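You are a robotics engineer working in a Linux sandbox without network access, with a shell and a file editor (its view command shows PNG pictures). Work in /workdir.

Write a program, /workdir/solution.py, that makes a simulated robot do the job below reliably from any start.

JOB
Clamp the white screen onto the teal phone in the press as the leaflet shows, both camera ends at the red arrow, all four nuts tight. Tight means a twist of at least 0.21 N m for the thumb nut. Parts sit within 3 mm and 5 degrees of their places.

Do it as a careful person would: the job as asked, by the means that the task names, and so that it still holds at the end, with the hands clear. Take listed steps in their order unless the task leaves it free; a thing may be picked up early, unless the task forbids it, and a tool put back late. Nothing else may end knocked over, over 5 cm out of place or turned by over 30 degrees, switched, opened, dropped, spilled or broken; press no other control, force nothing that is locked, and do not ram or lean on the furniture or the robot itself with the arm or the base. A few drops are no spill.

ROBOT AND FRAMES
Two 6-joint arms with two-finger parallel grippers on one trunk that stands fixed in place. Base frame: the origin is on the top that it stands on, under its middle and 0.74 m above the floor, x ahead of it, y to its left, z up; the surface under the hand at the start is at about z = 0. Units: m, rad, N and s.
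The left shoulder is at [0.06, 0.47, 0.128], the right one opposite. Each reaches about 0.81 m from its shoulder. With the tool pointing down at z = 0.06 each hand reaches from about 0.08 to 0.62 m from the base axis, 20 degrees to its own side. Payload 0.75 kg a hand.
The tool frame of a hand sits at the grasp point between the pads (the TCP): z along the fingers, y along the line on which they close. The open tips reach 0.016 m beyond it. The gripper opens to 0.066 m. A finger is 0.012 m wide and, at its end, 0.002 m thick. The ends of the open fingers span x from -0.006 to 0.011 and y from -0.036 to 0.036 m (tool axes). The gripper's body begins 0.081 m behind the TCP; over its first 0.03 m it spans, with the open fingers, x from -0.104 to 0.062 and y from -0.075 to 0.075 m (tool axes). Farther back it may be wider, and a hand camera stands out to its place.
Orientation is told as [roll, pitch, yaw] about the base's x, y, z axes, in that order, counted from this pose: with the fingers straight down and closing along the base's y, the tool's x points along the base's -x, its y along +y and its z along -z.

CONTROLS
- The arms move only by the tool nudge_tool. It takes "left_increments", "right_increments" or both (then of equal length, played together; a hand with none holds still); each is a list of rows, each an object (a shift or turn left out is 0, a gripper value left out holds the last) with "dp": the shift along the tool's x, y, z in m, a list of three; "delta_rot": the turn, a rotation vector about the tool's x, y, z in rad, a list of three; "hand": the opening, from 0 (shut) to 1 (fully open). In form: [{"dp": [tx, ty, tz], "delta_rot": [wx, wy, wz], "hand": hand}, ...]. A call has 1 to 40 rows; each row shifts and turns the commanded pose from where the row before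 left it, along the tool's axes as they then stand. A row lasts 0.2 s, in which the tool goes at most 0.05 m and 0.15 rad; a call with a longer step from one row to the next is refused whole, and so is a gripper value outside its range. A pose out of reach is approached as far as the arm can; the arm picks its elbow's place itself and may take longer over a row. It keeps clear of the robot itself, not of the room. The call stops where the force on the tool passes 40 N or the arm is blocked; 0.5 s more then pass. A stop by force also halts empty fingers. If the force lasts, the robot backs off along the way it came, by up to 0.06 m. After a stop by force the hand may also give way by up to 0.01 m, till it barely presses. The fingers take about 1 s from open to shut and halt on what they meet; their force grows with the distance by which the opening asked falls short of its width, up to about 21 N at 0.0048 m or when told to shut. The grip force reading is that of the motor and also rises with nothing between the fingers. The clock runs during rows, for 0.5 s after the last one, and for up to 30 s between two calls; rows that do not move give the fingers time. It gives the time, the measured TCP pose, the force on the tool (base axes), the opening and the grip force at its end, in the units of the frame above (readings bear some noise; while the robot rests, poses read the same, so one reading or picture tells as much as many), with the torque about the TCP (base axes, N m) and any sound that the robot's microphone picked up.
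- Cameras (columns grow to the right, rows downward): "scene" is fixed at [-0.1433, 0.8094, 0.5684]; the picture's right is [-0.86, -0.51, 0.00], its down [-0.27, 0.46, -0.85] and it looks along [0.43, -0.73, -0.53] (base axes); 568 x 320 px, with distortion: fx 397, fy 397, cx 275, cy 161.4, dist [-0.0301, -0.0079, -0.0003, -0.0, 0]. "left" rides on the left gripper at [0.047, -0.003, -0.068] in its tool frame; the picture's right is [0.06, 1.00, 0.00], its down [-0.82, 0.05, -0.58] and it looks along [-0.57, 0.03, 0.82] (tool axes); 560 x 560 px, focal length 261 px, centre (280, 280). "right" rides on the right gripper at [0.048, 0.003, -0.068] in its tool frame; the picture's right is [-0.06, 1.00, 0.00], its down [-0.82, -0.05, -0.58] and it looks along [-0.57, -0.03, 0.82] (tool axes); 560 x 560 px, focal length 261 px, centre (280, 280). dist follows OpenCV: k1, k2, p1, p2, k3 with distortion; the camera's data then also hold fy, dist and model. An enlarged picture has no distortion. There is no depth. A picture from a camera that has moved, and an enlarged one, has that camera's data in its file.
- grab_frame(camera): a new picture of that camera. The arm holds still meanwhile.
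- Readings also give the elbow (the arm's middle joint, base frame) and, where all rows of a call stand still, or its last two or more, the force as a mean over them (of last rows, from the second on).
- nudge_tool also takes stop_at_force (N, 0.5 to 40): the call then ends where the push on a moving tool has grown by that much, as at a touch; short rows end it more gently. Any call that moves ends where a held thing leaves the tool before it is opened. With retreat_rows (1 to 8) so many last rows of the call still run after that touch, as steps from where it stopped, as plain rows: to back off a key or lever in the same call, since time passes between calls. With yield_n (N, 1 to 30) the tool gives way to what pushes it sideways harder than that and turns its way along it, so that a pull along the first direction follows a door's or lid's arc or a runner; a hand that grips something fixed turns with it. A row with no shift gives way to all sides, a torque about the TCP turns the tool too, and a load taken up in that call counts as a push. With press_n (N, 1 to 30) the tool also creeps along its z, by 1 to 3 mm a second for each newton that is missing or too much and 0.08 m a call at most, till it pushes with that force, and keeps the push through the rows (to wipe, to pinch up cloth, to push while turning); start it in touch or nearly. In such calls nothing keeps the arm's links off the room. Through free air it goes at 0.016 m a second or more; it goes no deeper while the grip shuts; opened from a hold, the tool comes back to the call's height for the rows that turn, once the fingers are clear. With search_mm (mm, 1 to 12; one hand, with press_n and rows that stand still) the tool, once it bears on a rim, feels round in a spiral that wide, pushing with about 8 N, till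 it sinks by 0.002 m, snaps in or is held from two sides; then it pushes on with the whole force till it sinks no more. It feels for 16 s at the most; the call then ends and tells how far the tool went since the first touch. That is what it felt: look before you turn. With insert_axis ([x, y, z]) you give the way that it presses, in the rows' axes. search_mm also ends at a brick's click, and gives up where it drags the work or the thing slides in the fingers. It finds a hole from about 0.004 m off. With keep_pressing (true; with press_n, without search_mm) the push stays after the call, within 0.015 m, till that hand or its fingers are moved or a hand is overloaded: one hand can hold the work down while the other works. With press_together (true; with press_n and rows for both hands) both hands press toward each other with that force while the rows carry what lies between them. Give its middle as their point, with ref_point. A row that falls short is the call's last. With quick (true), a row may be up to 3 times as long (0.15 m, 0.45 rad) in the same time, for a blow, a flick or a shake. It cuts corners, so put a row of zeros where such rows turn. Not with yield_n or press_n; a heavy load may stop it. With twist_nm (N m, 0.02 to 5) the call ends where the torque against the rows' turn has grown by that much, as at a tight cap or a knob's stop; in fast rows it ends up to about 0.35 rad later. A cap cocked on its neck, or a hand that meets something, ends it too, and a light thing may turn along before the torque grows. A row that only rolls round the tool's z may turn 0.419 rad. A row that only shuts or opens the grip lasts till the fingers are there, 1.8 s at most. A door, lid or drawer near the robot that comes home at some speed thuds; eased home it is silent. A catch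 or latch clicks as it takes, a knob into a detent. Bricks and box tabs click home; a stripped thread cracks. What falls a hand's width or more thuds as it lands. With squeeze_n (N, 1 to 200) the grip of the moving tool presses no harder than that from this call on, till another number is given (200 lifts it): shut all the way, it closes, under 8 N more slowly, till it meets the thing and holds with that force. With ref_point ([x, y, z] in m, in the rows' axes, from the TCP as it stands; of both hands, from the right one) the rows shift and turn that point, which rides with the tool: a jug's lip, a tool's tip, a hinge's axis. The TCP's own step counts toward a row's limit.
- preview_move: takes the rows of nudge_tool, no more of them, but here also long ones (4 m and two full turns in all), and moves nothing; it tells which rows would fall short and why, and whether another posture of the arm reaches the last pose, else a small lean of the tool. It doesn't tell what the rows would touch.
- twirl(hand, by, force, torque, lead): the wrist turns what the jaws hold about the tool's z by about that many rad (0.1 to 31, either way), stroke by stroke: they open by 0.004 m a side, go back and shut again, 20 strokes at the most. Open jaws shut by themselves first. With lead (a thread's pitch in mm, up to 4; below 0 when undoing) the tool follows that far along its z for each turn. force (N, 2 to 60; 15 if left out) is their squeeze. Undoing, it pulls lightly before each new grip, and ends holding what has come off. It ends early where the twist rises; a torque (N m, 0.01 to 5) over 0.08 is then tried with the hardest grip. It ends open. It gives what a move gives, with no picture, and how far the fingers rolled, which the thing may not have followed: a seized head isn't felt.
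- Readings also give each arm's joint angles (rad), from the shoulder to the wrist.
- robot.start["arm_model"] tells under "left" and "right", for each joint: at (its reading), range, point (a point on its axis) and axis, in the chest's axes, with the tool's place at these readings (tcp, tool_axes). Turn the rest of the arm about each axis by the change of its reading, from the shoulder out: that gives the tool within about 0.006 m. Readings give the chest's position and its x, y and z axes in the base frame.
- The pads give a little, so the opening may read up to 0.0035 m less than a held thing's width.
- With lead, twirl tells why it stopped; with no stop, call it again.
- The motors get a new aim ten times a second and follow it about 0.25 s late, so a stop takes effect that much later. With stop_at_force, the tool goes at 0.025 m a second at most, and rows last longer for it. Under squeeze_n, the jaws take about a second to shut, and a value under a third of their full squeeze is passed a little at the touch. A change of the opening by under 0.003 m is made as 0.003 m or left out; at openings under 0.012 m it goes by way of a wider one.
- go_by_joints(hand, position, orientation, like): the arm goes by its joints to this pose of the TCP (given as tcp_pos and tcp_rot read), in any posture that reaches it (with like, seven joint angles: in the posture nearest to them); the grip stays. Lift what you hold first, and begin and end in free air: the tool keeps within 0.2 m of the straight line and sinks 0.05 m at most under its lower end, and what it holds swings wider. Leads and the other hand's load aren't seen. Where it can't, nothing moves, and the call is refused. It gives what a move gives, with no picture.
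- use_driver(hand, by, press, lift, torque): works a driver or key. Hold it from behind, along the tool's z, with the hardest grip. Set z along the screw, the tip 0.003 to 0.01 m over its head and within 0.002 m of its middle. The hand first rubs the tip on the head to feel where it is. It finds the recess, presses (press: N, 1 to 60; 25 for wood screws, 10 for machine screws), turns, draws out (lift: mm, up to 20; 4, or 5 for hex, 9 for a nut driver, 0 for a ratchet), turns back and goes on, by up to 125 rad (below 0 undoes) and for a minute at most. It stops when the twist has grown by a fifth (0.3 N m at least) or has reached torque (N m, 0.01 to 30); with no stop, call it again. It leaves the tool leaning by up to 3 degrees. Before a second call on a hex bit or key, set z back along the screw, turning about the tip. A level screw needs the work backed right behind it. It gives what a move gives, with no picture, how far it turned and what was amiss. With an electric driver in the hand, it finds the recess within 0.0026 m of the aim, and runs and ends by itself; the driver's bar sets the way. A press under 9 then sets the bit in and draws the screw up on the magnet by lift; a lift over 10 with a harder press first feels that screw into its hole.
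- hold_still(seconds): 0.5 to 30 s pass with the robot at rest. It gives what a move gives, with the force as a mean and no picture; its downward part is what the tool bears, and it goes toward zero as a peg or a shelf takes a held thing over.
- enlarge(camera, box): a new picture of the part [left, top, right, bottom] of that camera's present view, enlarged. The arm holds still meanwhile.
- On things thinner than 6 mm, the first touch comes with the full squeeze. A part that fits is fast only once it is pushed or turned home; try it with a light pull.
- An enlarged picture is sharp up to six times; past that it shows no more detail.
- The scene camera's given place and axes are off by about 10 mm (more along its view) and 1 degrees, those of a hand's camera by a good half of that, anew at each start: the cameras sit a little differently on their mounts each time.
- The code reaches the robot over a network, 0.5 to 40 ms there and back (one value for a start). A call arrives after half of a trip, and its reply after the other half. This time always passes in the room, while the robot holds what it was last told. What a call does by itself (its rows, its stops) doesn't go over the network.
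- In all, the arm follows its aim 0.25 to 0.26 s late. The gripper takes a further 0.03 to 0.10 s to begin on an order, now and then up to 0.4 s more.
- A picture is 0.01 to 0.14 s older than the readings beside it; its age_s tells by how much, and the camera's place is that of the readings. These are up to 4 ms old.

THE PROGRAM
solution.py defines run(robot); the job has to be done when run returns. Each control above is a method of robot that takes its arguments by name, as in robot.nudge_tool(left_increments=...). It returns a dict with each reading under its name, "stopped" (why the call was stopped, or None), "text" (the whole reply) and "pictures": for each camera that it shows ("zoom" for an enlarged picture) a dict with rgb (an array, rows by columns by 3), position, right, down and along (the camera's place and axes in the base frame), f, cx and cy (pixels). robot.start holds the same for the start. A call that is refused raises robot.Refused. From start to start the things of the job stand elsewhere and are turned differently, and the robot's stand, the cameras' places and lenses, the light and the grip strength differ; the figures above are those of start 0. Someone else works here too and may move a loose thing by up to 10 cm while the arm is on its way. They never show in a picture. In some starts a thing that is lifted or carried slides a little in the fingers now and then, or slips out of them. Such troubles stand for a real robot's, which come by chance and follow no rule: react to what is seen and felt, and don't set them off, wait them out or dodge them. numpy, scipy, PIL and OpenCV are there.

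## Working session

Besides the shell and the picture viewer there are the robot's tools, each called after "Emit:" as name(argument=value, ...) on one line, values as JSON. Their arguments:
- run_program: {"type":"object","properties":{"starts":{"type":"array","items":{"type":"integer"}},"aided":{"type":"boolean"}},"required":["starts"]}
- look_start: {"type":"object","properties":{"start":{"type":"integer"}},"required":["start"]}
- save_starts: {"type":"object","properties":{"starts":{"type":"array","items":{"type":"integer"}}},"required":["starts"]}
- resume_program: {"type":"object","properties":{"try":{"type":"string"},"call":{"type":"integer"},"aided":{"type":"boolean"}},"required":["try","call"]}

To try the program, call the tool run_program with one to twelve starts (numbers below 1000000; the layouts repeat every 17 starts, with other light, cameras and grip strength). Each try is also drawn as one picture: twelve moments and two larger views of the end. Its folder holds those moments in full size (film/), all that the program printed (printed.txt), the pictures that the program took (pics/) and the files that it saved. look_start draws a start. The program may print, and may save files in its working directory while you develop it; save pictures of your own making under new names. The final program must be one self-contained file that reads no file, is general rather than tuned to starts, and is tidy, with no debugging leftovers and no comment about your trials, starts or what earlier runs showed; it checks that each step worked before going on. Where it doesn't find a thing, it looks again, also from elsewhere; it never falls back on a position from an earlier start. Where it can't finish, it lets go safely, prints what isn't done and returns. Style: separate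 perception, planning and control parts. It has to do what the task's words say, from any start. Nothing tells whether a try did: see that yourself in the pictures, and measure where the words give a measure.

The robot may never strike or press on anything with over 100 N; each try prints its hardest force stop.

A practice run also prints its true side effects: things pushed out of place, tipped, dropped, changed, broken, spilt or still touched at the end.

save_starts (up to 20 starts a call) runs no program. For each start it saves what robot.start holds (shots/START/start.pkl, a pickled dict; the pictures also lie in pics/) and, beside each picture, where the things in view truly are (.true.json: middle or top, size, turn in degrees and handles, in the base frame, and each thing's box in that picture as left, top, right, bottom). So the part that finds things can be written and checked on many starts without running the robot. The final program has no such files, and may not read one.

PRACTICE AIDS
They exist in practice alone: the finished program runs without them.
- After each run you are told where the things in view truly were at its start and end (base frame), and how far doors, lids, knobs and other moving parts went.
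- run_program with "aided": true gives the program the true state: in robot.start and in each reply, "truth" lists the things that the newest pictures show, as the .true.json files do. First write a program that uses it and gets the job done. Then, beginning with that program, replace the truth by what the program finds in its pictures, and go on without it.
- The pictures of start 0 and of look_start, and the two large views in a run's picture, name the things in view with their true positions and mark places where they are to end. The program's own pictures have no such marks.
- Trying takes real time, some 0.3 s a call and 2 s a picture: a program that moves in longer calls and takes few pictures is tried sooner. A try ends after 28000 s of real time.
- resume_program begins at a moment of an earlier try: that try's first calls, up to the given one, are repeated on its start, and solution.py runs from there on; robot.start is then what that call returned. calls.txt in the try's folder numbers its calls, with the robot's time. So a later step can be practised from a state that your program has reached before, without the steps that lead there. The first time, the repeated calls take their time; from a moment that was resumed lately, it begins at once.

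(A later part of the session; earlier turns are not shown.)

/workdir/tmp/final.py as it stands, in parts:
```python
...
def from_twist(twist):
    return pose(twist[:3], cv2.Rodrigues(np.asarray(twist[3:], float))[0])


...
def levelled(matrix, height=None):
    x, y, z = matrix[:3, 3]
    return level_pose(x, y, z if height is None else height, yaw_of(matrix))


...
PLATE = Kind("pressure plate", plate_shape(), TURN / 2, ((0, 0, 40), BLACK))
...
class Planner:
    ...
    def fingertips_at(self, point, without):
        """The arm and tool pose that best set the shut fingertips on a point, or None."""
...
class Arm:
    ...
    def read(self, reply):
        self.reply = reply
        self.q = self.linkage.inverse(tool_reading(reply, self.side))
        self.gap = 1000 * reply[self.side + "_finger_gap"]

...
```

```bash
cd /workdir; sed -n 1,400p src/g_job.py
```

```text
# ======================================================================================
# The job
# ======================================================================================

LEAFLET_ORDER = (BLOCK, *FLATS, SLEEVE, PLATE, NUT)
OUTLOOKS = ((15, 360, 250, -5), (50, 380, 250, 0), (78, 330, 250, -10), (70, 160, 220, -20),
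            (10, 160, 220, -20))
# Readings of the wrist's twist, which hold up to 0.07 N m of the joint's own friction.
SNUG, TIGHT, TIGHT_AIM = 0.18, 0.31, 0.40
SLIPPING = 24.3
PARKED = (-5, 250, 220, 0)
PRESS_VIEWS = ((230, 0.0, 0.0), (210, 1.3, 0.0), (210, 2.4, 0.1), (250, 0.0, 0.4),
               (210, -1.3, 0.0), (210, -2.4, 0.1), (190, 0.5, 0.2))
SEARCH_VIEWS = ((230, 0.0, 0.0), (210, 1.8, 0.0), (210, -1.8, 0.0))


class Job:
    def __init__(self, robot):
        start = robot.start
        self.lenses = {side: start["pictures"][side] for side in SHOULDERS}
        self.calibration = Calibration(
            {side: Linkage(shoulder) for side, shoulder in SHOULDERS.items()},
            {side: inv(tool_reading(start, side)) @ camera_reading(lens)
             for side, lens in self.lenses.items()})
        self.world = World(self.calibration)
        self.planner = Planner(self.world)
        self.arms = {side: Arm(robot, side, self.calibration) for side in SHOULDERS}
        self.parked = set()
        self.arm = self.arms["left"]
        self.snug, self.tight = set(), set()
        self.unchecked = None

    # ---- Getting about and looking ----------------------------------------------------

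    def use(self, side):
        """Makes this arm the working one, and takes the other out of its way."""
        for other in self.arms:
            if other != side:
                self.park(other)
        self.arm = self.arms[side]
        self.parked.discard(side)
        return self.arm

    def park(self, side):
        if side not in self.parked:
            self.arm = self.arms[side]
            self.travel(self.planner.outlook(side, *PARKED))
            self.parked.add(side)

    def travel(self, q, gap=None):
        arm = self.arm
        path = self.planner.route(arm.side, arm.q, q, max(arm.gap, gap or 0))
        if path is None:
            raise Trouble(f"the {arm.side} arm has no clear way")
        arm.follow(path, gap=gap)

    def look(self, points=None):
        """A view, enlarged about these points of the base frame if any are given."""
        arm, box = self.arm, None
        if points is not None:
            lens = self.lenses[arm.side]
            seen = transform(inv(arm.tool() @ self.calibration.mount(arm.side)), points)
            pixels = seen[:, :2] / seen[:, 2:].clip(10) * lens["f"] + (lens["cx"], lens["cy"])
            full = lens["rgb"].shape[0]
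            size = int(max(np.ptp(pixels, axis=0).max() + 40, full / 4))
            if size < 0.85 * full:
                corner = (pixels.min(0) + pixels.max(0) - size) / 2
                left, top = corner.clip(0, full - size).astype(int).tolist()
                box = [left, top, left + size, top + size]
        return self.world.prepare(arm.picture(box))

    def views_of(self, target, viewpoints=PRESS_VIEWS):
        """Takes the working arm round a point, and yields a view from each side it can get to."""
        arm, planner = self.arm, self.planner
        for viewpoint in viewpoints:
            q = planner.viewpoint(arm.side, target, *viewpoint)
            path = None if q is None else planner.route(arm.side, arm.q, q, WIDE_OPEN)
            if path:
                arm.follow(path, gap=WIDE_OPEN)
                yield self.look()

    def views_of_press(self):
        return self.views_of(transform(self.calibration.press(), BASE.middle))

    def look_over_table(self, swing):
        """Views of the whole table from both hands, whose outlooks are swung by `swing` degrees."""
        world, views = self.world, []
        for side in self.arms:
            arm, own = self.use(side), []
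            for bearing, *outlook in OUTLOOKS:
                self.travel(self.planner.outlook(side, bearing + swing, *outlook))
                own.append(arm.picture())
            world.table_colours[side] = table_colour_of(
                own, [self.calibration.camera(view) for view in own])
            for view in own[:3]:
                world.learn_mount(view)
            views += [world.prepare(view) for view in own]
        return views

    def survey(self):
        """Calibrates both arms against the press, and maps the table."""
        world, views = self.world, []
        for swing in (0, -16, -8):
            fresh = self.look_over_table(swing)
            views += fresh
            if world.has_press or world.find_press(fresh):
                for view in [view for view in fresh if world.sight_press(view) is None]:
                    world.sight_press(view)
                world.find_arrow(views)
                if world.find_leaflet(views):
                    break
        if not world.has_press:
            raise Trouble("the press is not to be seen")
        for side in reversed(self.arms):
            self.use(side)
            for view in self.views_of_press():
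                world.sight_press(view)
                views.append(view)
        if not world.find_arrow(views):
            raise Trouble("the press's red arrow is not to be seen")
        world.find_leaflet(views)
        world.find_mat(views)
        for kind in (PLATE, *FLATS, *SMALL):
            world.scan(views, kind)

    def close_look(self, part):
        """Measures how a loose part lies in an enlarged view; False if it is not there."""
        around = transform(part.place, part.kind.outline)
        if part.fallen():
            margin = max(9, part.kind.radius / 3)
            around = np.vstack([around + margin * way for way in (*np.eye(3), *-np.eye(3))])
        return self.world.examine(self.look(around), part)

    def take_stock(self, view, kind):
        """Brings a kind and all small things up to date; what is new gets a close look."""
        world, known = self.world, list(self.world.parts)
        for other in filter(world.free_seats, dict.fromkeys((kind, *SMALL))):
            world.scan([view], other)
        new = [part for part in world.parts if part not in known]
        world.parts = [part for part in world.parts if part in known]
        for part in new:
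            note("NEW", part.kind.name, part.place[:3, 3])
            if self.close_look(part) and (not part.fallen() or world.missing(part.kind)):
                world.parts.append(part)

    def find_fallen(self, view, kind):
        """Looks closer wherever a view suggests a fallen thing, and takes in the first found."""
        for place in self.world.suspects(view, kind):
            part = Part(kind, place)
            note("suspect", kind.name, place[:3, 3])
            if self.close_look(part) and self.world.adopt(part):
                if part.seat is not None and kind is not NUT:
                    self.unchecked = part
                return

    def search(self, kind):
        """Looks all over the table for a thing, first where such lay and under the hand."""
        near = self.arm.tool()[:2, 3]
        spots = grid((60, 220, 380, 540), range(-560, 561, 160))
        spots = [*(part.place[:2, 3] for part in self.world.forgotten if part.kind is kind), near,
                 *spots[np.argsort(norm(spots - near, axis=1))]]
        self.world.forgotten = []
        for viewpoint, spot in [*itertools.product(SEARCH_VIEWS[:1], spots[:5]),
                                *itertools.product(SEARCH_VIEWS[1:], spots[:1]),
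                                *itertools.product(SEARCH_VIEWS[:1], spots[5:]),
                                *itertools.product(SEARCH_VIEWS[1:2], spots[1:])]:
            self.use("left" if spot[1] > 0 else "right")
            for view in self.views_of(np.r_[spot, 0], [viewpoint]):
                note("search", kind.name, spot)
                self.take_stock(view, kind)
                if self.world.missing(kind):
                    self.find_fallen(view, kind)
            if not self.world.missing(kind):
                return
        raise Trouble(f"a {kind.name} is nowhere to be seen")

    def check_press(self):
        """Finds the press again after work that may have shifted it."""
        self.calibration.loosen_press(2, 0.012)
        for k, view in enumerate(self.views_of_press()):
            before = self.calibration.press()  # DEV
            if self.world.sight_press(view) is not None:
                note("check press", error(self.calibration.press(), before), truth("base"))
                return
            self.calibration.loosen_press(5 * 1.6 ** k, 0.04 * 1.2 ** k)
        raise Trouble("the press is no longer to be seen")

    def drag_press(self, side, grasp, places):
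        """Takes the bare press by a stud and draws it through these poses."""
        arm = self.use(side)
        self.travel(arm.joints(raised(places[0] @ grasp, 45)), STUD_OPEN)
        arm.glide(self.press_from_here() @ grasp, 6.0)
        arm.set_gap(0, squeeze_n=200)
        with suppress(Stopped):
            arm.haul([place @ grasp for place in places[1:]])
        arm.relax()
        arm.set_gap(STUD_OPEN)
        self.calibration.loosen_press(4, 0.07, min(
            places, key=lambda place: norm((place @ grasp - arm.tool())[:2, 3])))
        arm.lift(45)
        self.check_press()

    def draw_in_press(self):
        """Slides the press a little toward the arms while one of its studs is hard to reach."""
        home = self.calibration.press()
        for _ in range(4):
            plan = self.planner.drag(home)
            note("stretch", self.planner.stretch(self.calibration.press(), home), error(self.calibration.press(), home), plan and (plan[0], len(plan[2])))
            if plan is None:
                return
            try:
                self.drag_press(*plan)
            except Trouble as trouble:
                self.recover(trouble)
                self.check_press()

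    # ---- Taking and putting -----------------------------------------------------------

    def take(self, plan):
        """Picks the plan's part up; False if it turned out to lie elsewhere."""
        arm, world, part = self.arm, self.world, plan.part
        kind, grip, planned = part.kind, GRIPS[part.kind], part.place
        opening = breadth(kind, inv(plan.grasp)) + grip.spare

        def as_planned():
            change = to_twist(inv(planned) @ part.place)
            note("change", change[:3], np.degrees(change[3:]))
            room = self.planner.clearance(footed(kind, part.place, plan.grasp), opening, [part])
            return (part in world.parts and room > 0
                    and norm(change[:3]) < 12 and norm(change[3:]) < 0.3)

        rise = rise_over(kind, part.place)
        self.travel(arm.joints(raised(part.place @ plan.grasp, rise)), WIDE_OPEN)
        self.take_stock(self.look(), kind)
        if part.fallen() and not self.close_look(part):
            world.parts.remove(part)
        if not as_planned():
            return False
        ready = min(kind.top(part.place) - tips_of(part.place @ plan.grasp) + 10, rise)
        arm.glide(raised(part.place @ plan.grasp, ready))
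        if not self.close_look(part):
            world.parts.remove(part)
        if not as_planned():
            arm.lift(rise - ready + 10)
            return False
        target = self.planner.off_the_stack(part, part.place @ plan.grasp)
        arm.set_gap(opening)
        if norm((arm.tool() - target)[:2, 3]) > 2.0:
            arm.glide(raised(target, ready - 5))
        for _ in range(3):
            arm.glide(target, 6.0)
            miss = (inv(target) @ arm.tool())[:3, 3]
            if -2.2 < miss[2] < 2.5 and (kind is not NUT or abs(miss[0]) < 1.2):
                break
        note("take", kind.name, "at", part.place[:3, 3], "err", error(arm.tool(), target))
        hold = inv(arm.tool()) @ part.place
        arm.set_gap(0, squeeze_n=grip.squeeze)
        if not self.grips(kind, hold):
            raise Trouble(f"the fingers did not close on the {kind.name}")
        hold[1, 3] = inv(plan.grasp)[1, 3]
        part.hold, arm.load = hold, grip.weight
        arm.lift(rise)
        self.check_hold()
        return True

    def grips(self, kind, hold=None):
        """Whether the fingers stand as far apart as they should on a thing."""
        widths = [GRIPS[kind].width] + ([] if hold is None else [breadth(kind, hold)])
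        return min(widths) - 5 < self.arm.gap < max(widths) + 2.5

    def check_hold(self):
        """Measures how the carried part sits in the fingers."""
        part = self.world.carried()
        before, around = part.hold, transform(self.arm.tool() @ part.hold, part.kind.outline)
        if not self.grips(part.kind, part.hold) or not any(
                self.world.sight_held(self.look(points)) for points in (around, None)):
            raise Trouble(f"the {part.kind.name} is not as it should be in the fingers")
        if part.hold[:3, 2] @ before[:3, 2] < 0:
            raise Trouble(f"the {part.kind.name} is the other way up than it seemed")
        note("hold", error(part.hold, before), "gap", self.arm.gap, "SLID" if norm((part.hold - before)[:3, 3]) > 2 else "")

    def release(self):
        part = self.world.carried()
        self.arm.load = 0.0
        self.arm.relax()
        self.arm.set_gap(breadth(part.kind, part.hold) + 7)
        part.hold = None

    def put_down(self, goal):
        """Sets the carried part down on the table."""
        arm, part = self.arm, self.world.carried()
        kind, rise = part.kind, rise_over(part.kind, goal)
        target = goal @ inv(part.hold)
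        self.travel(arm.joints(raised(target, rise)))
        with suppress(Trouble):
            self.check_hold()
            target = goal @ inv(part.hold)
        arm.glide(raised(target, 12))
        arm.glide(raised(target, -1), 4.0, touching=True)
        place = arm.tool() @ part.hold
        part.place = kind.set_at(np.r_[kind.foot(place)[:2], kind.bottom(goal)],
                                 at_rest(kind, place[:3, :3]))
        note("put down", kind.foot(part.place), part.place[2, :3], error(arm.tool(), target))
        self.release()
        arm.lift(rise)

    def dislodge(self, part, side, tool, way):
        """Presses the shut fingertips on a part and slides it along a way."""
        arm, before = self.use(side), part.place
        self.travel(arm.joints(raised(tool, 45)), WIDE_OPEN)
        if not self.close_look(part):
            return
        tool = shifted(tool, part.kind.foot(part.place) - part.kind.foot(before))
        arm.set_gap(0)
        arm.approach(raised(tool, 5), 1.5)
        with suppress(Stopped):
            for share in np.linspace(0, 1, int(norm(way) / 6) + 2):
                arm.follow([arm.joints(shifted(raised(tool, -4), share * way))], touching=True)
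                lag = (tool - arm.tool())[:3, 3] + share * way
                note("slide", share * way, lag)
                if norm(lag[:2]) > 14:
                    break
        part.place = shifted(part.place, (arm.tool() - tool)[:3, 3] * (1, 1, 0))
        arm.lift(45)
        self.check_press()

    # ---- Fitting ----------------------------------------------------------------------

    def press_from_here(self):
        """The press's pose as the hand's camera has it, or as last measured if it is hidden."""
        view = self.look()
        press = self.world.sight_press(view)
        note("press", press is not None and error(press, self.calibration.press()))
        if press is None and not self.world.hides_press(view):
            raise Trouble("the press is not where it was")
        return self.calibration.press() if press is None else press

    def stud_from_here(self, seat):
        """The press's pose as the hand's camera has the stud under a seat, or else all of it."""
        whole = self.world.sight_press(self.look())
        place = (self.calibration.press() if whole is None else whole) @ seat
        press = self.world.sight_stud(self.look(transform(place, NUT.outline)), seat)
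        note("stud", press is not None and error(press @ seat, place), whole is not None)
        if press is None and whole is None:
            raise Trouble("the press is not where it was")
        return whole if press is None else press

    def check_fit(self, seat):
        """Makes sure that the carried part can go into its seat as it is held."""
        part = self.world.carried()
        tool = footed(part.kind, self.calibration.press() @ seat, inv(part.hold))
        if self.planner.clearance(tool, self.arm.gap) < -1.0:
            raise Trouble(f"as the {part.kind.name} is held, the fingers do not fit into the press")
        if part.kind is NUT and (norm(part.hold[:2, 3]) > 2.8 or tilt_of(part.hold) < np.pi - 0.06):
            raise Trouble("the nut sits askew in the fingers")

    def line_up(self, seat):
        """Brings the carried part close over its seat; returns the tool's pose with it seated."""
        arm, part = self.arm, self.world.carried()
        kind, grip = part.kind, GRIPS[part.kind]
        press, entry = self.calibration.press(), max(grip.entry, -grip.tips)
        aside = pose((-15 if kind is NUT else 0, 0, 0))
        self.check_fit(seat)
        over = raised(press @ seat @ inv(part.hold), rise_over(kind, seat))
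        self.travel(arm.joints(over @ aside))
        note("arrived", error(arm.tool(), raised(press @ seat @ inv(part.hold), rise_over(kind, seat)) @ aside), "bend", arm.q[2] - 0.196)
        self.check_hold()
        if kind is NUT:
            press = self.stud_from_here(seat)
        elif kind is not PLATE:
            arm.glide(raised(self.press_from_here() @ seat @ inv(part.hold), entry + 11))
            press = self.press_from_here()
            self.check_hold()
        self.check_fit(seat)
        target = press @ seat @ inv(part.hold)
        note("ready", error(arm.tool(), target), part.hold[:3, 3])
        arm.approach(raised(target, entry + 4), 1.0)
        note("above", error(arm.tool(), target))
        return target

    def lay_in(self, seat):
        """Lowers a flat part between the blocks until the fingertips meet what lies under it.

        If an end catches on a block, the part is eased up, drawn off it and lowered anew.
        """
        arm, part, target = self.arm, self.world.carried(), self.line_up(seat)
        goal = target @ part.hold
        low = raised(target, max(seat[2, 3] - tips_of(target), 0) + 0.5)
        arm.glide(low, 4.0, touching=True)
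        note("down", error(arm.tool(), target))
        for _ in range(2):
            if not self.world.sight_held(self.look()) or tilt_of(low @ part.hold) < 0.1:
                return
            place = low @ part.hold
            note("CAUGHT", error(place, goal))
            goal = shifted(goal, 2 * unit(place[:3, 2] * (1, 1, 0)))
            low = shifted(low, (goal - place)[:3, 3] * (1, 1, 0))
            arm.glide(raised(low, 8), 4.0, touching=True)
```

```bash
cd /workdir; sed -n 400,780p src/g_job.py
```

```text
            arm.glide(raised(low, 8), 4.0, touching=True)
            note("eased", error(arm.tool(), low))
            arm.glide(low, 4.0, touching=True)
            note("again", error(arm.tool(), low))

    def slide_in(self, seat):
        """Lowers a block into its pocket, or a sleeve or the plate onto the studs."""
        arm, kind = self.arm, self.world.carried().kind
        entry = GRIPS[kind].entry

        def height():
            return (arm.tool() - target)[2, 3]
        for _ in range(3):
            target = self.line_up(seat)
            arm.glide(raised(target, entry - 9), 3.0, touching=True)
            note("try", error(arm.tool(), target))
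            if height() < entry - 2.5 or arm.feel_in(3, 6):
                note("in", error(arm.tool(), target))
                if height() > 1.5:
                    arm.glide(raised(target, -1), 4.0, touching=True)
                note("down", error(arm.tool(), target))
                if height() > 1.8 and kind is PLATE:
                    arm.feel_in(3, 6)
                    note("felt", error(arm.tool(), target))
                return
            arm.lift(entry + 14 - height())
        raise Trouble(f"the {kind.name} does not go into its seat")

    def fit(self, seat):
        """Puts the carried part into its seat, and sees to it that it lies there."""
        part = self.world.carried()
        (self.lay_in if part.kind in FLATS else self.slide_in)(seat)
        self.release()
        part.seat, self.unchecked = seat, part
        self.calibration.loosen_press(0.5, 0.004)
        self.arm.lift(rise_over(part.kind, seat))

    def inspections(self, part):
        """Yields a fitted part's pose in its seat's frame, as one view after another has it."""
        world, kind = self.world, part.kind
        here = [] if kind is PLATE else [self.look()]
        for view in itertools.islice(itertools.chain(here, self.views_of_press()), 4):
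            press = self.calibration.press() if kind is PLATE else world.sight_press(view)
            if press is None:
                self.calibration.loosen_press(3, 0.03)
                continue
            seat = press @ part.seat
            sighting = world.sight(view, kind, [seat], spread(1, 1, 0.015, kind.spin(1)), [part])
            if sighting is None or sighting.support < 0.8:
                heights = np.linspace(0, GRIPS[kind].entry, 3)
                sighting = best_of([sighting, world.sight(
                    view, kind, [raised(seat, height) for height in heights],
                    spread(2.5, 2.5, min(0.15, 5 / kind.radius), kind.spin(3)), [part])])
            note("RESULT", kind.name, show(sighting), sighting and error(sighting.place, seat))
            if sighting and (sighting.place - seat)[2, 3] > -3:
                yield inv(seat) @ sighting.place

    def settle(self, part):
        """Pushes a fitted part home where it stands out; one that is off its seat is loose."""
        kind, spots = part.kind, GRIPS[part.kind].pushes
        for pushes_left in reversed(range({SLEEVE: 1, PLATE: 3, BLOCK: 4}.get(kind, 6))):
            offset = None
            for offset in itertools.islice(self.inspections(part), 2):
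                proud = (transform(offset, spots) - spots)[:, 2].max()
                if over_seat(kind, offset) and proud < (7 if kind is SLEEVE else 2.2):
                    self.unchecked = None
                    return
            if offset is None:
                self.world.parts.remove(part)
                break
            push = pushes_left and (self.planner.squaring(part, offset)
                                    or self.planner.pressing(part, offset))
            if not push:
                part.place, part.seat = settled(kind, self.world.place_of(part) @ offset), None
                break
            self.push(*push)
        self.unchecked = None
        raise Trouble(f"the {kind.name} is not in its seat")

    def push(self, side, tool, way):
        """Brings the shut fingertips to a pose and pushes with them along a way from there."""
        arm = self.use(side)
        note("PUSH", side, tool[:3, 3], way)
        self.travel(arm.joints(raised(tool, 40)), 0)
        arm.glide(tool)
        note("at", error(arm.tool(), tool))
        with suppress(Stopped):
            arm.glide(shifted(tool, way), 3.0, touching=True)
        note("pushed", error(arm.tool(), shifted(tool, way)))
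        arm.glide(raised(tool, 40))
        arm.set_gap(WIDE_OPEN)

    # ---- The nuts ---------------------------------------------------------------------

    def start_nut(self, seat):
        """Sets the carried nut on its stud and turns it until the thread holds it."""
        arm, nut, press = self.arm, self.world.carried(), self.calibration.press()
        turning = self.planner.turning(arm.side, raised(press @ seat, GRIPS[NUT].entry))
        if turning is None:
            raise Trouble("the hand has no room to turn the nut")
        tool, low, high = turning
        wound_back = tool @ level_pose(0, 0, 0, low)
        seat = level_pose(*seat[:3, 3], yaw_of(inv(press) @ wound_back @ nut.hold))
        for _ in range(3):
            target = self.line_up(seat)
            arm.glide(raised(target, GRIPS[NUT].entry - 5), 3.0, touching=True)
            note("down", error(arm.tool(), target))
            if (arm.tool() - target)[2, 3] > GRIPS[NUT].entry + 5:
                raise Trouble("something is in the nut's way")
            nut.seat = raised(seat, GRIPS[NUT].entry)
            arm.roll(high - arm.q[5])
            arm.glide(raised(arm.tool(), 5), 3.0, touching=True)
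            self.check_hold()
            offset = (arm.tool() @ nut.hold - press @ seat)[:3, 3]
            note("started", offset, truth("nut", arm.tool()[:3, 3]))
            if offset[2] < GRIPS[NUT].entry + 0.3 and norm(offset[:2]) < 6:
                nut.place = levelled(arm.tool() @ nut.hold)
                return self.release()
            nut.seat = None
            arm.lift(12)
        raise Trouble("the nut does not take the thread")

    def straddle(self, nut, stroke):
        """Sets the open fingers round a nut on its stud, with room for a stroke if there is any.

        A snug nut is taken with the middle of the pads, any other on the hand's axis. Returns
        the angle by which the hand can then turn.
        """
        arm, world = self.arm, self.world
        arm.set_gap(NUT_OPEN)
        turning = self.planner.turning(arm.side, world.place_of(nut))
        if turning is None:
            raise Trouble("the hand has no room to turn the nut")
        _, low, high = turning
        start = max(low, min(arm.q[5], high - stroke))
        astray = (nut.place - arm.tool())[:3, 3] * (1, 1, 0)
        if norm(astray) > 4:
            arm.glide(shifted(arm.tool(), astray), 4.0)
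        arm.roll(start - arm.q[5])
        setback, sag = pose((-PAD_CENTRE, 0, 1) if nut in self.snug else (0, 0, 0)), 0.0
        for _ in range(4):
            if not any(world.sight_nut(self.look(points), nut)
                       for points in (transform(nut.place, NUT.outline), None)):
                raise Trouble("the nut is not to be seen on its stud")
            target = min((nut.place @ grasp @ setback for grasp in grasps(NUT, 0, 0)),
                         key=lambda tool: abs(arm.joints(tool)[5] - start - 0.1))
            miss = (arm.tool() - target)[:3, 3]
            note("nut", "z %.2f" % nut.place[2, 3], miss, truth("nut", nut.place[:3, 3]))
            if norm(miss[:2]) < 1.5 and -1.8 < miss[2] < 2.0:
                break
            arm.glide(raised(target, sag), 4.0)
            arm.relax()
            below = (target - arm.tool())[2, 3]
            sag = min(sag + 0.7 * below, 4) if miss[2] < 0 < below else 0
        arm.roll(arm.joints(target)[5] - arm.q[5])
        return high - arm.q[5]

    def tighten(self, room):
        """Turns the gripped nut on in steps until it is tight or the pads slip on it.

        Returns the highest twist that lasted over two steps.
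        """
        arm = self.arm
        end, step, narrowest, twists, most = arm.q[5] + room, 0.04, arm.gap, [0.0], 0.0
        while arm.q[5] < end and most < TIGHT_AIM and SLIPPING < arm.gap < narrowest + 0.75:
            arm.roll(step, PITCH)
            if not self.grips(NUT):
                raise Trouble("the nut has slipped from the fingers")
            twists.append(arm.twist())
            most, narrowest = max(most, np.mean(twists[-2:])), min(narrowest, arm.gap)
            step = 0.035 if twists[-1] > SNUG else min(1.5 * step, 0.13)
            if most > SNUG:
                end = min(end, arm.q[5] + (1.0 if most < TIGHT else 0.25))
            note("twist %.2f idle 0 q6 %.3f gap %.1f" % (twists[-1], arm.q[5], arm.gap), truth("nut", arm.tool()[:3, 3]))
        return most

    def fasten(self, nut):
        """Spins a started nut down with a light grip, and tightens it with the hardest."""
        arm = self.arm

        def free_turn():
            return 0 if nut in self.snug else max(nut.seat[2, 3] - NUT_SEAT - 0.6, 0) / PITCH * TURN
        for _ in range(20):
            room = self.straddle(nut, 2.0 if nut in self.snug else free_turn() + 3.5)
            spinning = free_turn() > 1
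            arm.set_gap(0, squeeze_n=11 if spinning else 200)
            if not self.grips(NUT):
                raise Trouble("the fingers did not close on the nut")
            if spinning:
                with suppress(Stopped):
                    arm.roll(min(room, free_turn()), PITCH, twist_nm=0.1)
                continue
            twist = self.tighten(room)
            arm.relax()
            note("TWIST", twist)
            if twist > SNUG:
                self.snug.add(nut)
            if twist >= TIGHT:
                self.tight.add(nut)
                arm.set_gap(NUT_OPEN)
                arm.lift(25)
                return self.check_press()
        raise Trouble("the nut does not get tight")

    def go_to_nut(self, nut):
        """Brings an open hand down round a nut on its stud."""
        for _ in range(2):
            place = self.world.place_of(nut)
            side = self.planner.turner(place)
            if side is None:
                raise Trouble("no arm has room to turn the nut")
            arm = self.use(side)
            tool, low, high = self.planner.turning(side, place)
            tool = tool @ level_pose(0, 0, 0, max(low, min(0, high - 3.5)))
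            self.travel(arm.joints(raised(tool, 25)), NUT_OPEN + 6)
            if self.world.sight_nut(self.look(transform(place, NUT.outline)), nut):
                arm.glide(shifted(tool, (nut.place - place)[:3, 3]), 6.0)
                return arm.relax()
            self.check_press()
        self.world.parts.remove(nut)
        raise Trouble("a nut is missing from its stud")

    # ---- The order of work ------------------------------------------------------------

    def let_go(self):
        """Sets down what the working hand carries, if it can, and lifts the open hand clear."""
        arm, world, part = self.arm, self.world, self.world.carried()
        if part:
            with suppress(Trouble):
                arm.shut()
        for _ in range(3):
            if world.carried() and part.seat is None and arm.gap > 3:
                with suppress(Trouble):
                    place = arm.tool() @ part.hold
                    arm.lift(max(rise_over(part.kind, np.eye(4)) + 15 - place[2, 3], 5), 6.0)
                    goal = self.planner.resting_place(arm.side, part, arm.tool())
                    if goal is not None:
                        return self.put_down(goal)
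        if world.carried():
            part.place, part.hold, arm.load = arm.tool() @ part.hold, None, 0.0
            if part.seat is None and arm.gap < 3:
                world.parts.remove(part)
        with suppress(Trouble):
            arm.relax()
            arm.set_gap(arm.gap + 8)
            arm.lift(max(130 - arm.tool()[2, 3], 10))

    def recover(self, trouble):
        note("TROUBLE", trouble)
        print(f"Trying again: {trouble}.")
        self.let_go()

    def fit_one(self, kind, seats):
        """Brings one thing of a kind to one of these seats, or a step nearer to that."""
        plan = self.planner.fitting(self.world.loose(kind), seats)
        if plan is None:
            for part in self.world.loose(kind):
                slide = self.planner.slide(part, seats)
                note("SLIDE", slide and (slide[0], slide[1][:3, 3], slide[2]))
                if slide:
                    self.dislodge(part, *slide)
                    break
            self.world.forget(kind)
            raise Trouble(f"no arm can bring a {kind.name} to its seat")
        note("PLAN", kind.name, plan.side, "cost %.2f" % plan.cost, "tilt %.0f" % np.degrees(np.pi - tilt_of(plan.grasp)), "seat" if plan.seat is not None else "table", plan.goal[:2, 3])
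        self.planner.failures.append((plan.side, plan.part.place @ plan.grasp))
        self.use(plan.side)
        if (kind is PLATE and plan.seat is not None
                and not overlaps(kind, plan.part.place, plan.goal)):
            # The carried plate will hide the press, so that is measured beforehand.
            self.travel(self.arm.joints(raised(plan.goal @ plan.grasp, 45)), WIDE_OPEN)
            self.calibration.loosen_press(2, 0.01)
            if self.world.sight_press(self.look()) is None:
                self.check_press()
        if self.take(plan):
            if plan.seat is None:
                self.put_down(plan.goal)
            elif kind is NUT:
                self.start_nut(plan.seat)
                self.fasten(plan.part)
            else:
                self.fit(plan.seat)
            self.planner.failures.pop()
            checkpoint(self)

    def advance(self, kind):
        """Does the next thing that the parts of a kind need."""
        world = self.world
        if self.unchecked:
            self.settle(self.unchecked)
            checkpoint(self)
        elif world.missing(kind):
            self.search(kind)
        elif kind is NUT:
            self.advance_nuts()
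        else:
            self.fit_one(kind, world.free_seats(kind))

    def done(self, kind):
        if kind is NUT:
            return len(self.tight) == 4
        return not self.unchecked and not self.world.free_seats(kind)

    def advance_nuts(self):
        """Does the next thing that the nuts need."""
        world, press = self.world, self.calibration.press()
        slack = [nut for nut in world.fitted(NUT) if nut not in self.tight]
        seats = [seat for seat in world.free_seats(NUT) if self.planner.turner(press @ seat)]
        if slack:
            self.go_to_nut(slack[0])
            self.fasten(slack[0])
        elif seats:
            self.fit_one(NUT, seats)
        else:
            raise Trouble("a stud is out of both arms' reach")

    def complete(self, kind):
        """Works on the parts of a kind until they are done, recovering from what goes wrong."""
        misses = 0
        for _ in range(16 + 7 * len(seats_of(kind))):
            if self.done(kind):
                return
            fitted = len(self.world.fitted()) + len(self.tight) - bool(self.unchecked)
            try:
                self.advance(kind)
            except Trouble as trouble:
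                misses += 1
                if misses == 8:
                    raise
                self.recover(trouble)
                if misses % 2 == 0:
                    with suppress(Trouble):
                        self.check_press()
                if misses == 4:
                    self.world.forget(kind)
            if len(self.world.fitted()) + len(self.tight) - bool(self.unchecked) > fitted:
                misses = 0
        if not self.done(kind):
            raise Trouble("the work does not get on")

    def work(self):
        if not self.world.has_press:  # DEV
            self.survey()
            checkpoint(self)
        if not self.world.fitted():  # DEV
            self.draw_in_press()
        for kind in LEAFLET_ORDER:
            self.complete(kind)
        self.tight.clear()  # Each nut may have eased the others, so all are gone over again.
        self.complete(NUT)
        for side in self.arms:
            self.park(side)
        note("DONE")

    def give_up(self):
        """Lets go, takes the hands clear as far as that can be done, and tells what is left."""
        self.let_go()
        for side in self.arms:
            with suppress(Trouble):
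                self.park(side)
        for kind in LEAFLET_ORDER:
            if self.world.free_seats(kind):
                print(f"Not done: {len(self.world.free_seats(kind))} x {kind.name} not fitted.")
        if self.unchecked:
            print(f"Not done: the last {self.unchecked.kind.name} is not checked in its seat.")
        if not self.done(NUT):
            print(f"Not done: {4 - len(self.tight)} of the 4 nuts not found tight.")


def run(robot):
    job = Job(robot)
    try:
        job.work()
    except Exception as trouble:
        print(f"Giving up: {trouble}.")
        job.give_up()
    else:
        print("Done: the press is loaded and all four nuts are tight.")
```

```bash
cd /workdir; grep -n "for start in (place" -B12 -A12 src/*.py
```

```text
src/d_world.py-373-    return norm(offset[:2, 3]) < 2.8 and not (kind.period and abs(yaw_of(offset)) > 0.08)
src/d_world.py-374-
src/d_world.py-375-
src/d_world.py-376-def ways_to_lie(kind, place):
src/d_world.py-377-    """Yields poses that a fallen thing may have about a place, in sets with their covariance."""
src/d_world.py-378-    if kind in SMALL:
src/d_world.py-379-        for attitude, lean in itertools.product(attitudes(kind), (0.02, 0.15)):
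src/d_world.py-380-            span = TURN if abs(attitude[2, 2]) < 0.9 else kind.period or 0.1
src/d_world.py-381-            yield ([kind.set_at(kind.foot(place), rot_z(yaw) @ attitude)
src/d_world.py-382-                    for yaw in np.arange(0, span, TURN / 12)], spread(3.5, 2, lean, 0.2))
src/d_world.py-383-    else:
src/d_world.py-384-        leans = (0.35, 0), (-0.35, 0), (0.7, 0), (-0.7, 0), (0, 0.3), (0, -0.3)
src/d_world.py:385:        for start in (place, *(levelled(place) @ from_twist((0, 0, 0, *lean, 0)) for lean in leans)):
src/d_world.py-386-            yield lookalikes(kind, start), spread(8, 8, 0.15, 0.1)
src/d_world.py-387-
src/d_world.py-388-
src/d_world.py-389-def settled(kind, place):
src/d_world.py-390-    """A pose made to rest on a level surface, unless it clearly leans."""
src/d_world.py-391-    rotation = at_rest(kind, place[:3, :3])
src/d_world.py-392-    if norm(rotation[2] - place[2, :3]) > (0.05 if kind not in SMALL else 0.1):
src/d_world.py-393-        return place
src/d_world.py-394-    return pose(transform(place, kind.middle) - rotation @ kind.middle, rotation)
src/d_world.py-395-
src/d_world.py-396-
src/d_world.py-397-def lookalikes(kind, place):
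```

```bash
cd /workdir; python - <<'E'
import re
p='src/d_world.py'; s=open(p).read()
old="""        for start in (place, *(levelled(place) @ from_twist((0, 0, 0, *lean, 0)) for lean in leans)):
            yield"""
new="""        leaning = [levelled(place) @ from_twist((0, 0, 0, *lean, 0)) for lean in leans]
        for start in (place, *leaning):
            yield"""
assert old in s; open(p,'w').write(s.replace(old,new))
E
grep -n "choice, depth" -B14 -A10 src/e_planning.py; cat src/d_world.py | sed -n 1,372p
```

```text
232-        cost, side, tool = min(options, key=lambda option: option[0])
233-        return (side, tool) if cost < np.inf else None
234-
235-    def pressing(self, part, offset):
236-        """How to push down a part that has this pose in its seat's frame, where it stands highest.
237-
238-        Returns the arm, the tool's pose and the way to go from there, or None.
239-        """
240-        kind, grip = part.kind, GRIPS[part.kind]
241-        spots = transform(offset, grip.pushes)
242-        proud = (spots - grip.pushes)[:, 2]
243-        if not over_seat(kind, offset) or kind is PLATE and proud.min() > grip.entry - 4:
244-            return None
245-        point = transform(self.world.place_of(part), spots[proud.argmax()])
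246:        choice, depth = self.fingertips_at(point, [part]), proud.max() + (10 if kind is PLATE else 6)
247-        return choice and (choice[0], raised(choice[1], 5), np.array([0, 0, -5 - depth]))
248-
249-    def squaring(self, part, offset):
250-        """Likewise, how to push a flat part back in line at the edge that stands out most."""
251-        seat, spots = self.world.place_of(part), at_height(OPEN_EDGES, part.kind.height)
252-        outward = np.trunc(spots / (62, 29, np.inf))
253-        overhangs = ((transform(offset, spots) - spots) * outward).sum(1)
254-        k = overhangs.argmax()
255-        if part.kind not in FLATS or not 1.6 < overhangs[k] < 10 or abs(yaw_of(offset)) > 0.15:
256-            return None


@dataclass(eq=False)
class Part:
    """A thing of the job: loose at `place`, fitted at `seat` in the press's frame, or in the
    fingers at `hold` in the tool's frame."""
    kind: Kind
    place: np.ndarray
    seat: np.ndarray = None
    hold: np.ndarray = None

    def fallen(self):
        """Whether it leans, or lies on something else than such things do at first."""
        return tilt_of(self.place) > 0.05 or abs(self.place[2, 3] - self.kind.rest) > 4

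    def tipped(self):
        return self.place[2, 2] < 0.5


class World:
    """What the robot believes about the press and the parts, kept up from pictures."""

    def __init__(self, calibration):
        self.calibration = calibration
        self.table_colours = {}
        self.fixtures = {STAND: np.eye(4)}
        self.parts, self.forgotten = [], []
        self.has_press = False

    def prepare(self, view):
        return view.prepare(self.table_colours[view.side], self.calibration.mount(view.side))

    def carried(self):
        return next((part for part in self.parts if part.hold is not None), None)

    def loose(self, kind):
        return [part for part in self.parts
                if part.seat is None and part.hold is None and part.kind is kind]

    def fitted(self, kind=None):
        return [part for part in self.parts if part.seat is not None and kind in (None, part.kind)]

    def free_seats(self, kind):
        return [seat for seat in seats_of(kind)
                if all(norm((part.seat - seat)[:2, 3]) > 20 for part in self.fitted(kind))]

    def missing(self, kind):
        return len(self.free_seats(kind)) > len(self.loose(kind))

    def forget(self, kind):
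        self.forgotten = self.loose(kind)
        self.parts = [part for part in self.parts if part not in self.forgotten]

    def place_of(self, part):
        return part.place if part.seat is None else self.calibration.press() @ part.seat

    def things(self, without=()):
        """The kind and pose of everything that stands on the table."""
        things = [*self.fixtures.items(), *((part.kind, self.place_of(part)) for part in self.parts
                                            if part.hold is None and part not in without)]
        if self.has_press and BASE not in without:
            things.append((BASE, self.calibration.press()))
        return things

    def room_at(self, points, without=()):
        """How far points are from the things on the table; negative inside one."""
        return np.min([kind.shape.distance(transform(inv(place), points))
                       for kind, place in self.things(without)], axis=0)

    def matcher(self, view, shape, without=()):
        """A matcher that knows what is in the way."""
        into, part = inv(self.calibration.camera(view)), self.carried()
        screens = [(kind.shape, into @ place) for kind, place in self.things(without)]
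        if part:
            screens.append((part.kind.shape, inv(self.calibration.mount(view.side)) @ part.hold))
        return Matcher(view, shape, screens)

    def candidates(self, views, kind, height, without=(), grounds=(TABLE, CYAN)):
        """Guesses at a kind over several views, best first, clear of what is known to be there."""
        things = [(other.shape, inv(place)) for other, place in self.things(without)]
        found = []
        for view in views:
            camera = self.calibration.camera(view)

            def allowed(points):
                return ~np.any([shape.hides(transform(into, camera[:3, 3]),
                                            transform(into, points), 2.0)
                                for shape, into in things], axis=0)
            found += [(score - norm(place[:3, 3] - camera[:3, 3]) / 2000, place, view)
                      for score, place in guesses(view, camera, kind, height, allowed, grounds)]
        return [entry[1:] for entry in sorted(found, key=lambda entry: -entry[0])]

    def learn_mount(self, view):
        """Learns where a camera sits on its hand from how it sees the fingers."""
        def predict(state):
            return inv(self.calibration.mount(view.side, state))
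        view.prepare(self.table_colours[view.side])
        expected, covariance, _ = self.calibration.expect(view.side, predict)
        sighting = Matcher(view, fingers_shape(view.gap)).locate(expected, covariance)
        if sighting is not None and sighting.good():
            self.calibration.learn(predict, sighting, spread(0.1, 0.1, 0.002, 0.002))

    def _press_from(self, view):
        calibration = self.calibration
        return lambda state: inv(calibration.camera(view, state)) @ calibration.press(state)

    def sight_press(self, view):
        """The press's pose as this view has it, or None; the calibration learns from it."""
        predict = self._press_from(view)
        expected, covariance, jitter = self.calibration.expect(view.side, predict)
        shape = CLOSED_PRESS if self.fitted(PLATE) else BASE.shape
        sighting = self.matcher(view, shape, [BASE]).locate(expected, 2 * covariance)
        if sighting is None or not sighting.good(0.1, 0.6):
            return None
        self.calibration.learn(predict, sighting, jitter)
        return self.calibration.camera(view) @ sighting.place

    def hides_press(self, view):
        """Whether the fingers and other things leave too little of the bare press to be found."""
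        place = self._press_from(view)(None)
        return self.matcher(view, BASE.shape, [BASE]).visible(place)[2] < 0.2

    def find_press(self, views):
        """Looks for the bare press anywhere in these views."""
        for place, view in self.candidates(views, BASE, 0)[:8]:
            camera = self.calibration.camera(view)
            _, covariance, _ = self.calibration.expect(
                view.side, lambda state: inv(self.calibration.camera(view, state)) @ place)
            matcher = self.matcher(view, BASE.shape)
            sighting = best_of(matcher.locate(inv(camera) @ place @ level_pose(0, 0, 0, turn),
                                              0.3 * covariance + spread(6, 3, 0.01, 0.06))
                               for turn in (0, np.pi))
            if sighting and sighting.good(0.4, 0.6):
                self.calibration.loosen_press(100, 0.5, camera @ sighting.place)
                predict = self._press_from(view)
                self.calibration.learn(predict, sighting,
                                       self.calibration.expect(view.side, predict)[2])
                self.has_press = True
                return True
        return False

    def find_arrow(self, views):
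        """Turns the press's frame so that -x is the end where these views show the red arrow."""
        votes = 0.0
        for view, end in itertools.product(views, (1, -1)):
            place = inv(self.calibration.camera(view)) @ self.calibration.press()
            spots = at_height(ARROW * end, BASE_TOP)
            votes += end * view.look_up(0, place[None], spots, [2 + RED])[0].mean()
        if votes < 0:
            turned = self.calibration.press() @ level_pose(0, 0, 0, np.pi)
            self.calibration.loosen_press(0, 0, turned)
        return abs(votes) > 1.5

    def find_leaflet(self, views):
        """Looks for the leaflet's board, which faces the robot and has to be kept clear of."""
        found, shape = self.fixtures.pop(LEAFLET, None), LEAFLET.shape
        poses = np.array([level_pose(x, y, 0, yaw) for x in range(400, 760, 10)
                          for y in range(-280, 290, 16) for yaw in np.arange(-0.6, 0.61, 0.06)])
        intos = [inv(self.calibration.camera(view)) for view in views]
        scores = sum(view.look_up(2, into @ poses, shape.patches, [2 + shape.colours])[0].mean(1)
                     for view, into in zip(views, intos))
        place, best = poses[scores.argmax()], 0.0
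        for view in views:
            sighting = self.sight(view, LEAFLET, [place], spread(9, 3, 0.015, 0.04))
            if sighting and sighting.seen * sighting.support > best:
                best = sighting.seen * sighting.support
                found = levelled(sighting.place, 0)
        if found is not None:
            self.fixtures[LEAFLET] = found
        return found is not None

    def find_mat(self, views):
        """Looks for the mat under the phone's parts, where nothing else should be set down."""
        spots = grid(range(0, 700, 10), range(-640, 641, 10))
        votes = sum(view.look_up(0, inv(self.calibration.camera(view))[None],
                                 at_height(spots, 4), [2 + CYAN])[0, 0] > 0.7
                    for view in views)
        spots = spots[votes > 1]
        if len(spots) > 100:
            spots = spots[norm(spots - np.median(spots, axis=0), axis=1) < 240]
            middle, (length, width), angle = cv2.minAreaRect(spots.astype(np.float32))
            yaw = np.radians(angle if length > width else angle + 90)
            self.fixtures[MAT] = level_pose(*middle, 0, yaw)

    def sight(self, view, kind, places, covariance, without=()):
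        """The best sighting of a thing near any of these poses, in the base frame, or None.

        The covariance is along the base frame's axes.
        """
        matcher, camera = self.matcher(view, kind.shape, without), self.calibration.camera(view)
        turns = [adjoint(pose(rotation=place[:3, :3].T)) for place in places]
        sighting = best_of(matcher.locate(inv(camera) @ place, turn @ covariance @ turn.T)
                           for place, turn in zip(places, turns))
        if sighting is None or not sighting.good(support=0.42):
            return None
        if kind is NUT:
            sighting = either_way_up(matcher, sighting)
        sighting.place = camera @ sighting.place
        return sighting

    def sight_loose(self, view, part):
        """A sighting of a loose part about where and how it is believed to lie, or None."""
        kind = part.kind
        if not part.tipped():
            return self.sight(view, kind, lookalikes(kind, part.place),
                              spread(2, 1.5, 0.012, kind.spin(2)), [part])
        sighting = self.sight(view, kind, [part.place], spread(3, 1.5, 0.06, 0.15), [part])
        if sighting:
            sighting.merit += 0.2  # Its faces look alike, so another attitude must do far better.
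        return sighting

    def sight_fallen(self, view, part):
        """A sighting of a loose part near its place, however it lies there, or None."""
        kind, sightings = part.kind, []
        for places, covariance in ways_to_lie(kind, part.place):
            sighting = self.sight(view, kind, places, covariance, [part])
            if sighting and sighting.good(0.5, 0.7) and self.plausible(part, sighting):
                sightings.append(sighting)
        return best_of(sightings)

    def plausible(self, part, sighting):
        """Whether a sighting has the part lie on the table or on something, and not inside it."""
        kind, place = part.kind, sighting.place
        if kind in SMALL:
            return (kind.bottom(place) > max(kind.bottom(part.place) - 8, -4)
                    and self.room_at(transform(place, [kind.middle]), [part]) > 3)
        room = self.room_at(transform(place, kind.outline), [part]).min()
        return (sighting.colour > 0.8 and room > -2.5 and -5 < kind.bottom(place) < 42
                and not Part(kind, place).tipped())

    def examine(self, view, part):
        """Measures in a close view where and how a loose part lies; False if it is not there."""
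        kind, sighting = part.kind, self.sight_loose(view, part)
        if sighting and Part(kind, sighting.place).fallen() and not self.plausible(part, sighting):
            sighting = None
        if (sighting is None or sighting.support < (0.85 if kind in SMALL else 0.75)
                or abs((sighting.place - part.place)[2, 3]) > 3):
            note("DOUBT", kind.name, show(sighting))
            sighting = best_of([sighting, self.sight_fallen(view, part)])
            note("FOUND", show(sighting), sighting and (kind.foot(sighting.place), sighting.place[2, :3]))
        if sighting is None or sighting.support < 0.6:
            return False
        part.place = settled(kind, nearest_turn(kind, sighting.place, part.place))
        return True

    def suspects(self, view, kind):
        """Poses at which a view suggests a fallen thing, on the table or on anything else."""
        grounds, places = [label for label in range(HIDDEN) if label != kind.anchor[1]], []
        step, count = (7, 3) if kind in SMALL else (14, 1)
        for height in range(0, 57, step):
            for place, _ in self.candidates([view], kind, height, (), grounds)[:count]:
                under, over = self.room_at(place[:3, 3] + np.outer((-4, 4), (0, 0, 1)))
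                if kind not in SMALL or (over > 0 and (under < 0 or height == 0)
                                         and not self.explains(view, kind, place)):
                    places.append(place)
        return places

    def explains(self, view, kind, place):
        """Whether a known thing of this kind stands on the line of sight through a pose."""
        eye = self.calibration.camera(view)[:3, 3]
        beyond = eye + 2 * (transform(place, [kind.anchor[0]]) - eye)
        return any(kind.shape.hides(transform(into, eye), transform(into, beyond), 1.0)[0]
                   for into in (inv(other) for same, other in self.things() if same is kind))

    def adopt(self, part):
        """Takes in a part that has been found, loose or in a seat; False if it is known already."""
        kind, foot = part.kind, part.kind.foot(part.place)
        if any(other.kind is kind and norm(kind.foot(self.place_of(other)) - foot) < 14
               for other in self.parts):
            return False
        for seat in self.free_seats(kind):
            goal = self.calibration.press() @ seat
            offset = inv(goal) @ nearest_turn(kind, part.place, goal)
            if over_seat(kind, offset) and not part.tipped():
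                part.seat = raised(seat, offset[2, 3]) if kind is NUT else seat
        self.parts.append(part)
        return True

    def sight_held(self, view):
        """Measures how the carried part sits in the fingers; False if it is not to be seen."""
        part, mount = self.carried(), self.calibration.mount(view.side)
        kind, sighting = part.kind, None
        matcher = Matcher(view, held_shape(kind, view.gap))
        for covariance in (spread(1.5, 1.5, 0.025, kind.spin(2)), spread(4, 5, 0.12, kind.spin(4))):
            sighting = best_of([sighting, matcher.locate(inv(mount) @ part.hold, covariance)])
            if sighting and sighting.support > 0.85:
                break
        if sighting is None or sighting.seen < 0.2 or sighting.support < 0.5:
            return False
        part.hold = mount @ (either_way_up(matcher, sighting) if kind is NUT else sighting).place
        return True

    def sight_stud(self, view, seat):
        """The press's pose, shifted to agree with how this view shows the stud under a seat."""
        camera, press = self.calibration.camera(view), self.calibration.press()
        stud = press @ level_pose(*seat[:2, 3])
        sighting = self.matcher(view, STUD_END, [BASE]).locate(inv(camera) @ stud,
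                                                              spread(1.2, 0.4, 0.001, 0.001))
        if sighting is None or not sighting.good(0.3, 0.6):
            return None
        top = (0, 0, STUD_TOP)
        return shifted(press, transform(camera @ sighting.place, top) - transform(stud, top))

    def sight_nut(self, view, nut):
        """Measures a nut's place on its stud, and its height and turn there; False if unseen."""
        camera, place = self.calibration.camera(view), self.place_of(nut)
        matcher = Matcher(view, NUT.shape)
        sighting = best_of(matcher.locate(inv(camera) @ place @ level_pose(0, 0, -0.5, turn),
                                          spread(1.8, 1.2, 0.012, 0.09))
                           for turn in (0, 0.17, 0.35))
        if sighting is None or sighting.seen < 0.3 or sighting.support < 0.5:
            return False
        nut.place = levelled(camera @ sighting.place)
        nut.seat = level_pose(*nut.seat[:2, 3], nut.place[2, 3],
                              yaw_of(inv(self.calibration.press()) @ nut.place))
        return True

    def in_plain_sight(self, view, part):
        camera = self.calibration.camera(view)
        if not overlooks(camera, part.place[:3, 3], 330):
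            return False
        _, _, share = self.matcher(view, part.kind.shape, [part]).visible(inv(camera) @ part.place)
        return share > 0.9

    def scan(self, views, kind):
        """Brings the loose things of a kind up to date from these views, but for fallen ones."""
        known, found = [part for part in self.loose(kind) if not part.fallen()], []
        fallen = [part.place for part in self.loose(kind) if part.fallen()]
        for place, view in self.candidates(views, kind, kind.rest, known)[:30]:
            eye = self.calibration.camera(view)[:3, 3]
            sight_line = place[:3, 3] - eye
            if any(norm(np.cross(other[:3, 3] - eye, sight_line)) / norm(sight_line)
                   < kind.radius + 0.02 * norm(sight_line) for other in found):
                continue
            starts = lookalikes(kind, place)
            if kind is BLOCK:
                starts += lookalikes(kind, place @ level_pose(0, 0, 0, TURN / 8))
            starts += [part.place for part in known if overlaps(kind, part.place, place)]
            covariance = spread(3, 2, 0.012, kind.spin(6, 0.25))
            sighting = self.sight(view, kind, starts, covariance, known)
            if sighting and sighting.seen > 0.5:
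                place = levelled(sighting.place, kind.rest)
                if (not any(overlaps(kind, other, place) for other in found + fallen)
                        and self.room_at(transform(place, [kind.middle]), known) > 5):
                    found.append(place)
                if kind not in SMALL:
                    break
        for part in known:
            same = [k for k, place in enumerate(found) if overlaps(kind, part.place, place)]
            plain = [view for view in views if self.in_plain_sight(view, part)]
            if same:
                part.place = nearest_turn(kind, found.pop(same[0]), part.place)
            elif found and kind not in SMALL or plain and not self.sight_loose(plain[0], part):
                self.parts.remove(part)
        self.parts += [Part(kind, place) for place in found]


def either_way_up(matcher, sighting):
    """A nut's sighting, or one with the hub on the head's other side if that is clearly better."""
    if sighting.support > 0.92:
        return sighting
    flipped = sighting.place @ pose((0, 0, NUT_HEIGHT + HUB_HEIGHT), rot_y(np.pi))
    other = matcher.locate(flipped, spread(0.7, 0.7, 0.03, 0.03))
    return other if other and other.support > max(0.8, sighting.support + 0.04) else sighting


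def overlaps(kind, place, other):
    return norm((kind.foot(place) - kind.foot(other))[:2]) < min(kind.radius + 6, 40)


def over_seat(kind, offset):
    """Whether a thing with this pose in its seat's frame is in the seat or straight over it."""
```

```bash
cd /workdir; python - <<'E'
p='src/e_planning.py'; s=open(p).read()
old="""        choice, depth = self.fingertips_at(point, [part]), proud.max() + (10 if kind is PLATE else 6)
"""
new="""        choice = self.fingertips_at(point, [part])
        depth = proud.max() + (10 if kind is PLATE else 6)
"""
assert old in s; open(p,'w').write(s.replace(old,new))
E
python dev/final.py solution.py; cp solution.py tmp/final_a.py; grep -n -i "# DEV\|note(\|print(\|open(\|pickle" solution.py
```

```text
2964 lines; over 100: 0 ; over 105: 0
2843:        print(f"Trying again: {trouble}.")
2948:                print(f"Not done: {len(self.world.free_seats(kind))} x {kind.name} not fitted.")
2950:            print(f"Not done: the last {self.unchecked.kind.name} is not checked in its seat.")
2952:            print(f"Not done: {4 - len(self.tight)} of the 4 nuts not found tight.")
2960:        print(f"Giving up: {trouble}.")
2963:        print("Done: the press is loaded and all four nuts are tight.")
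```

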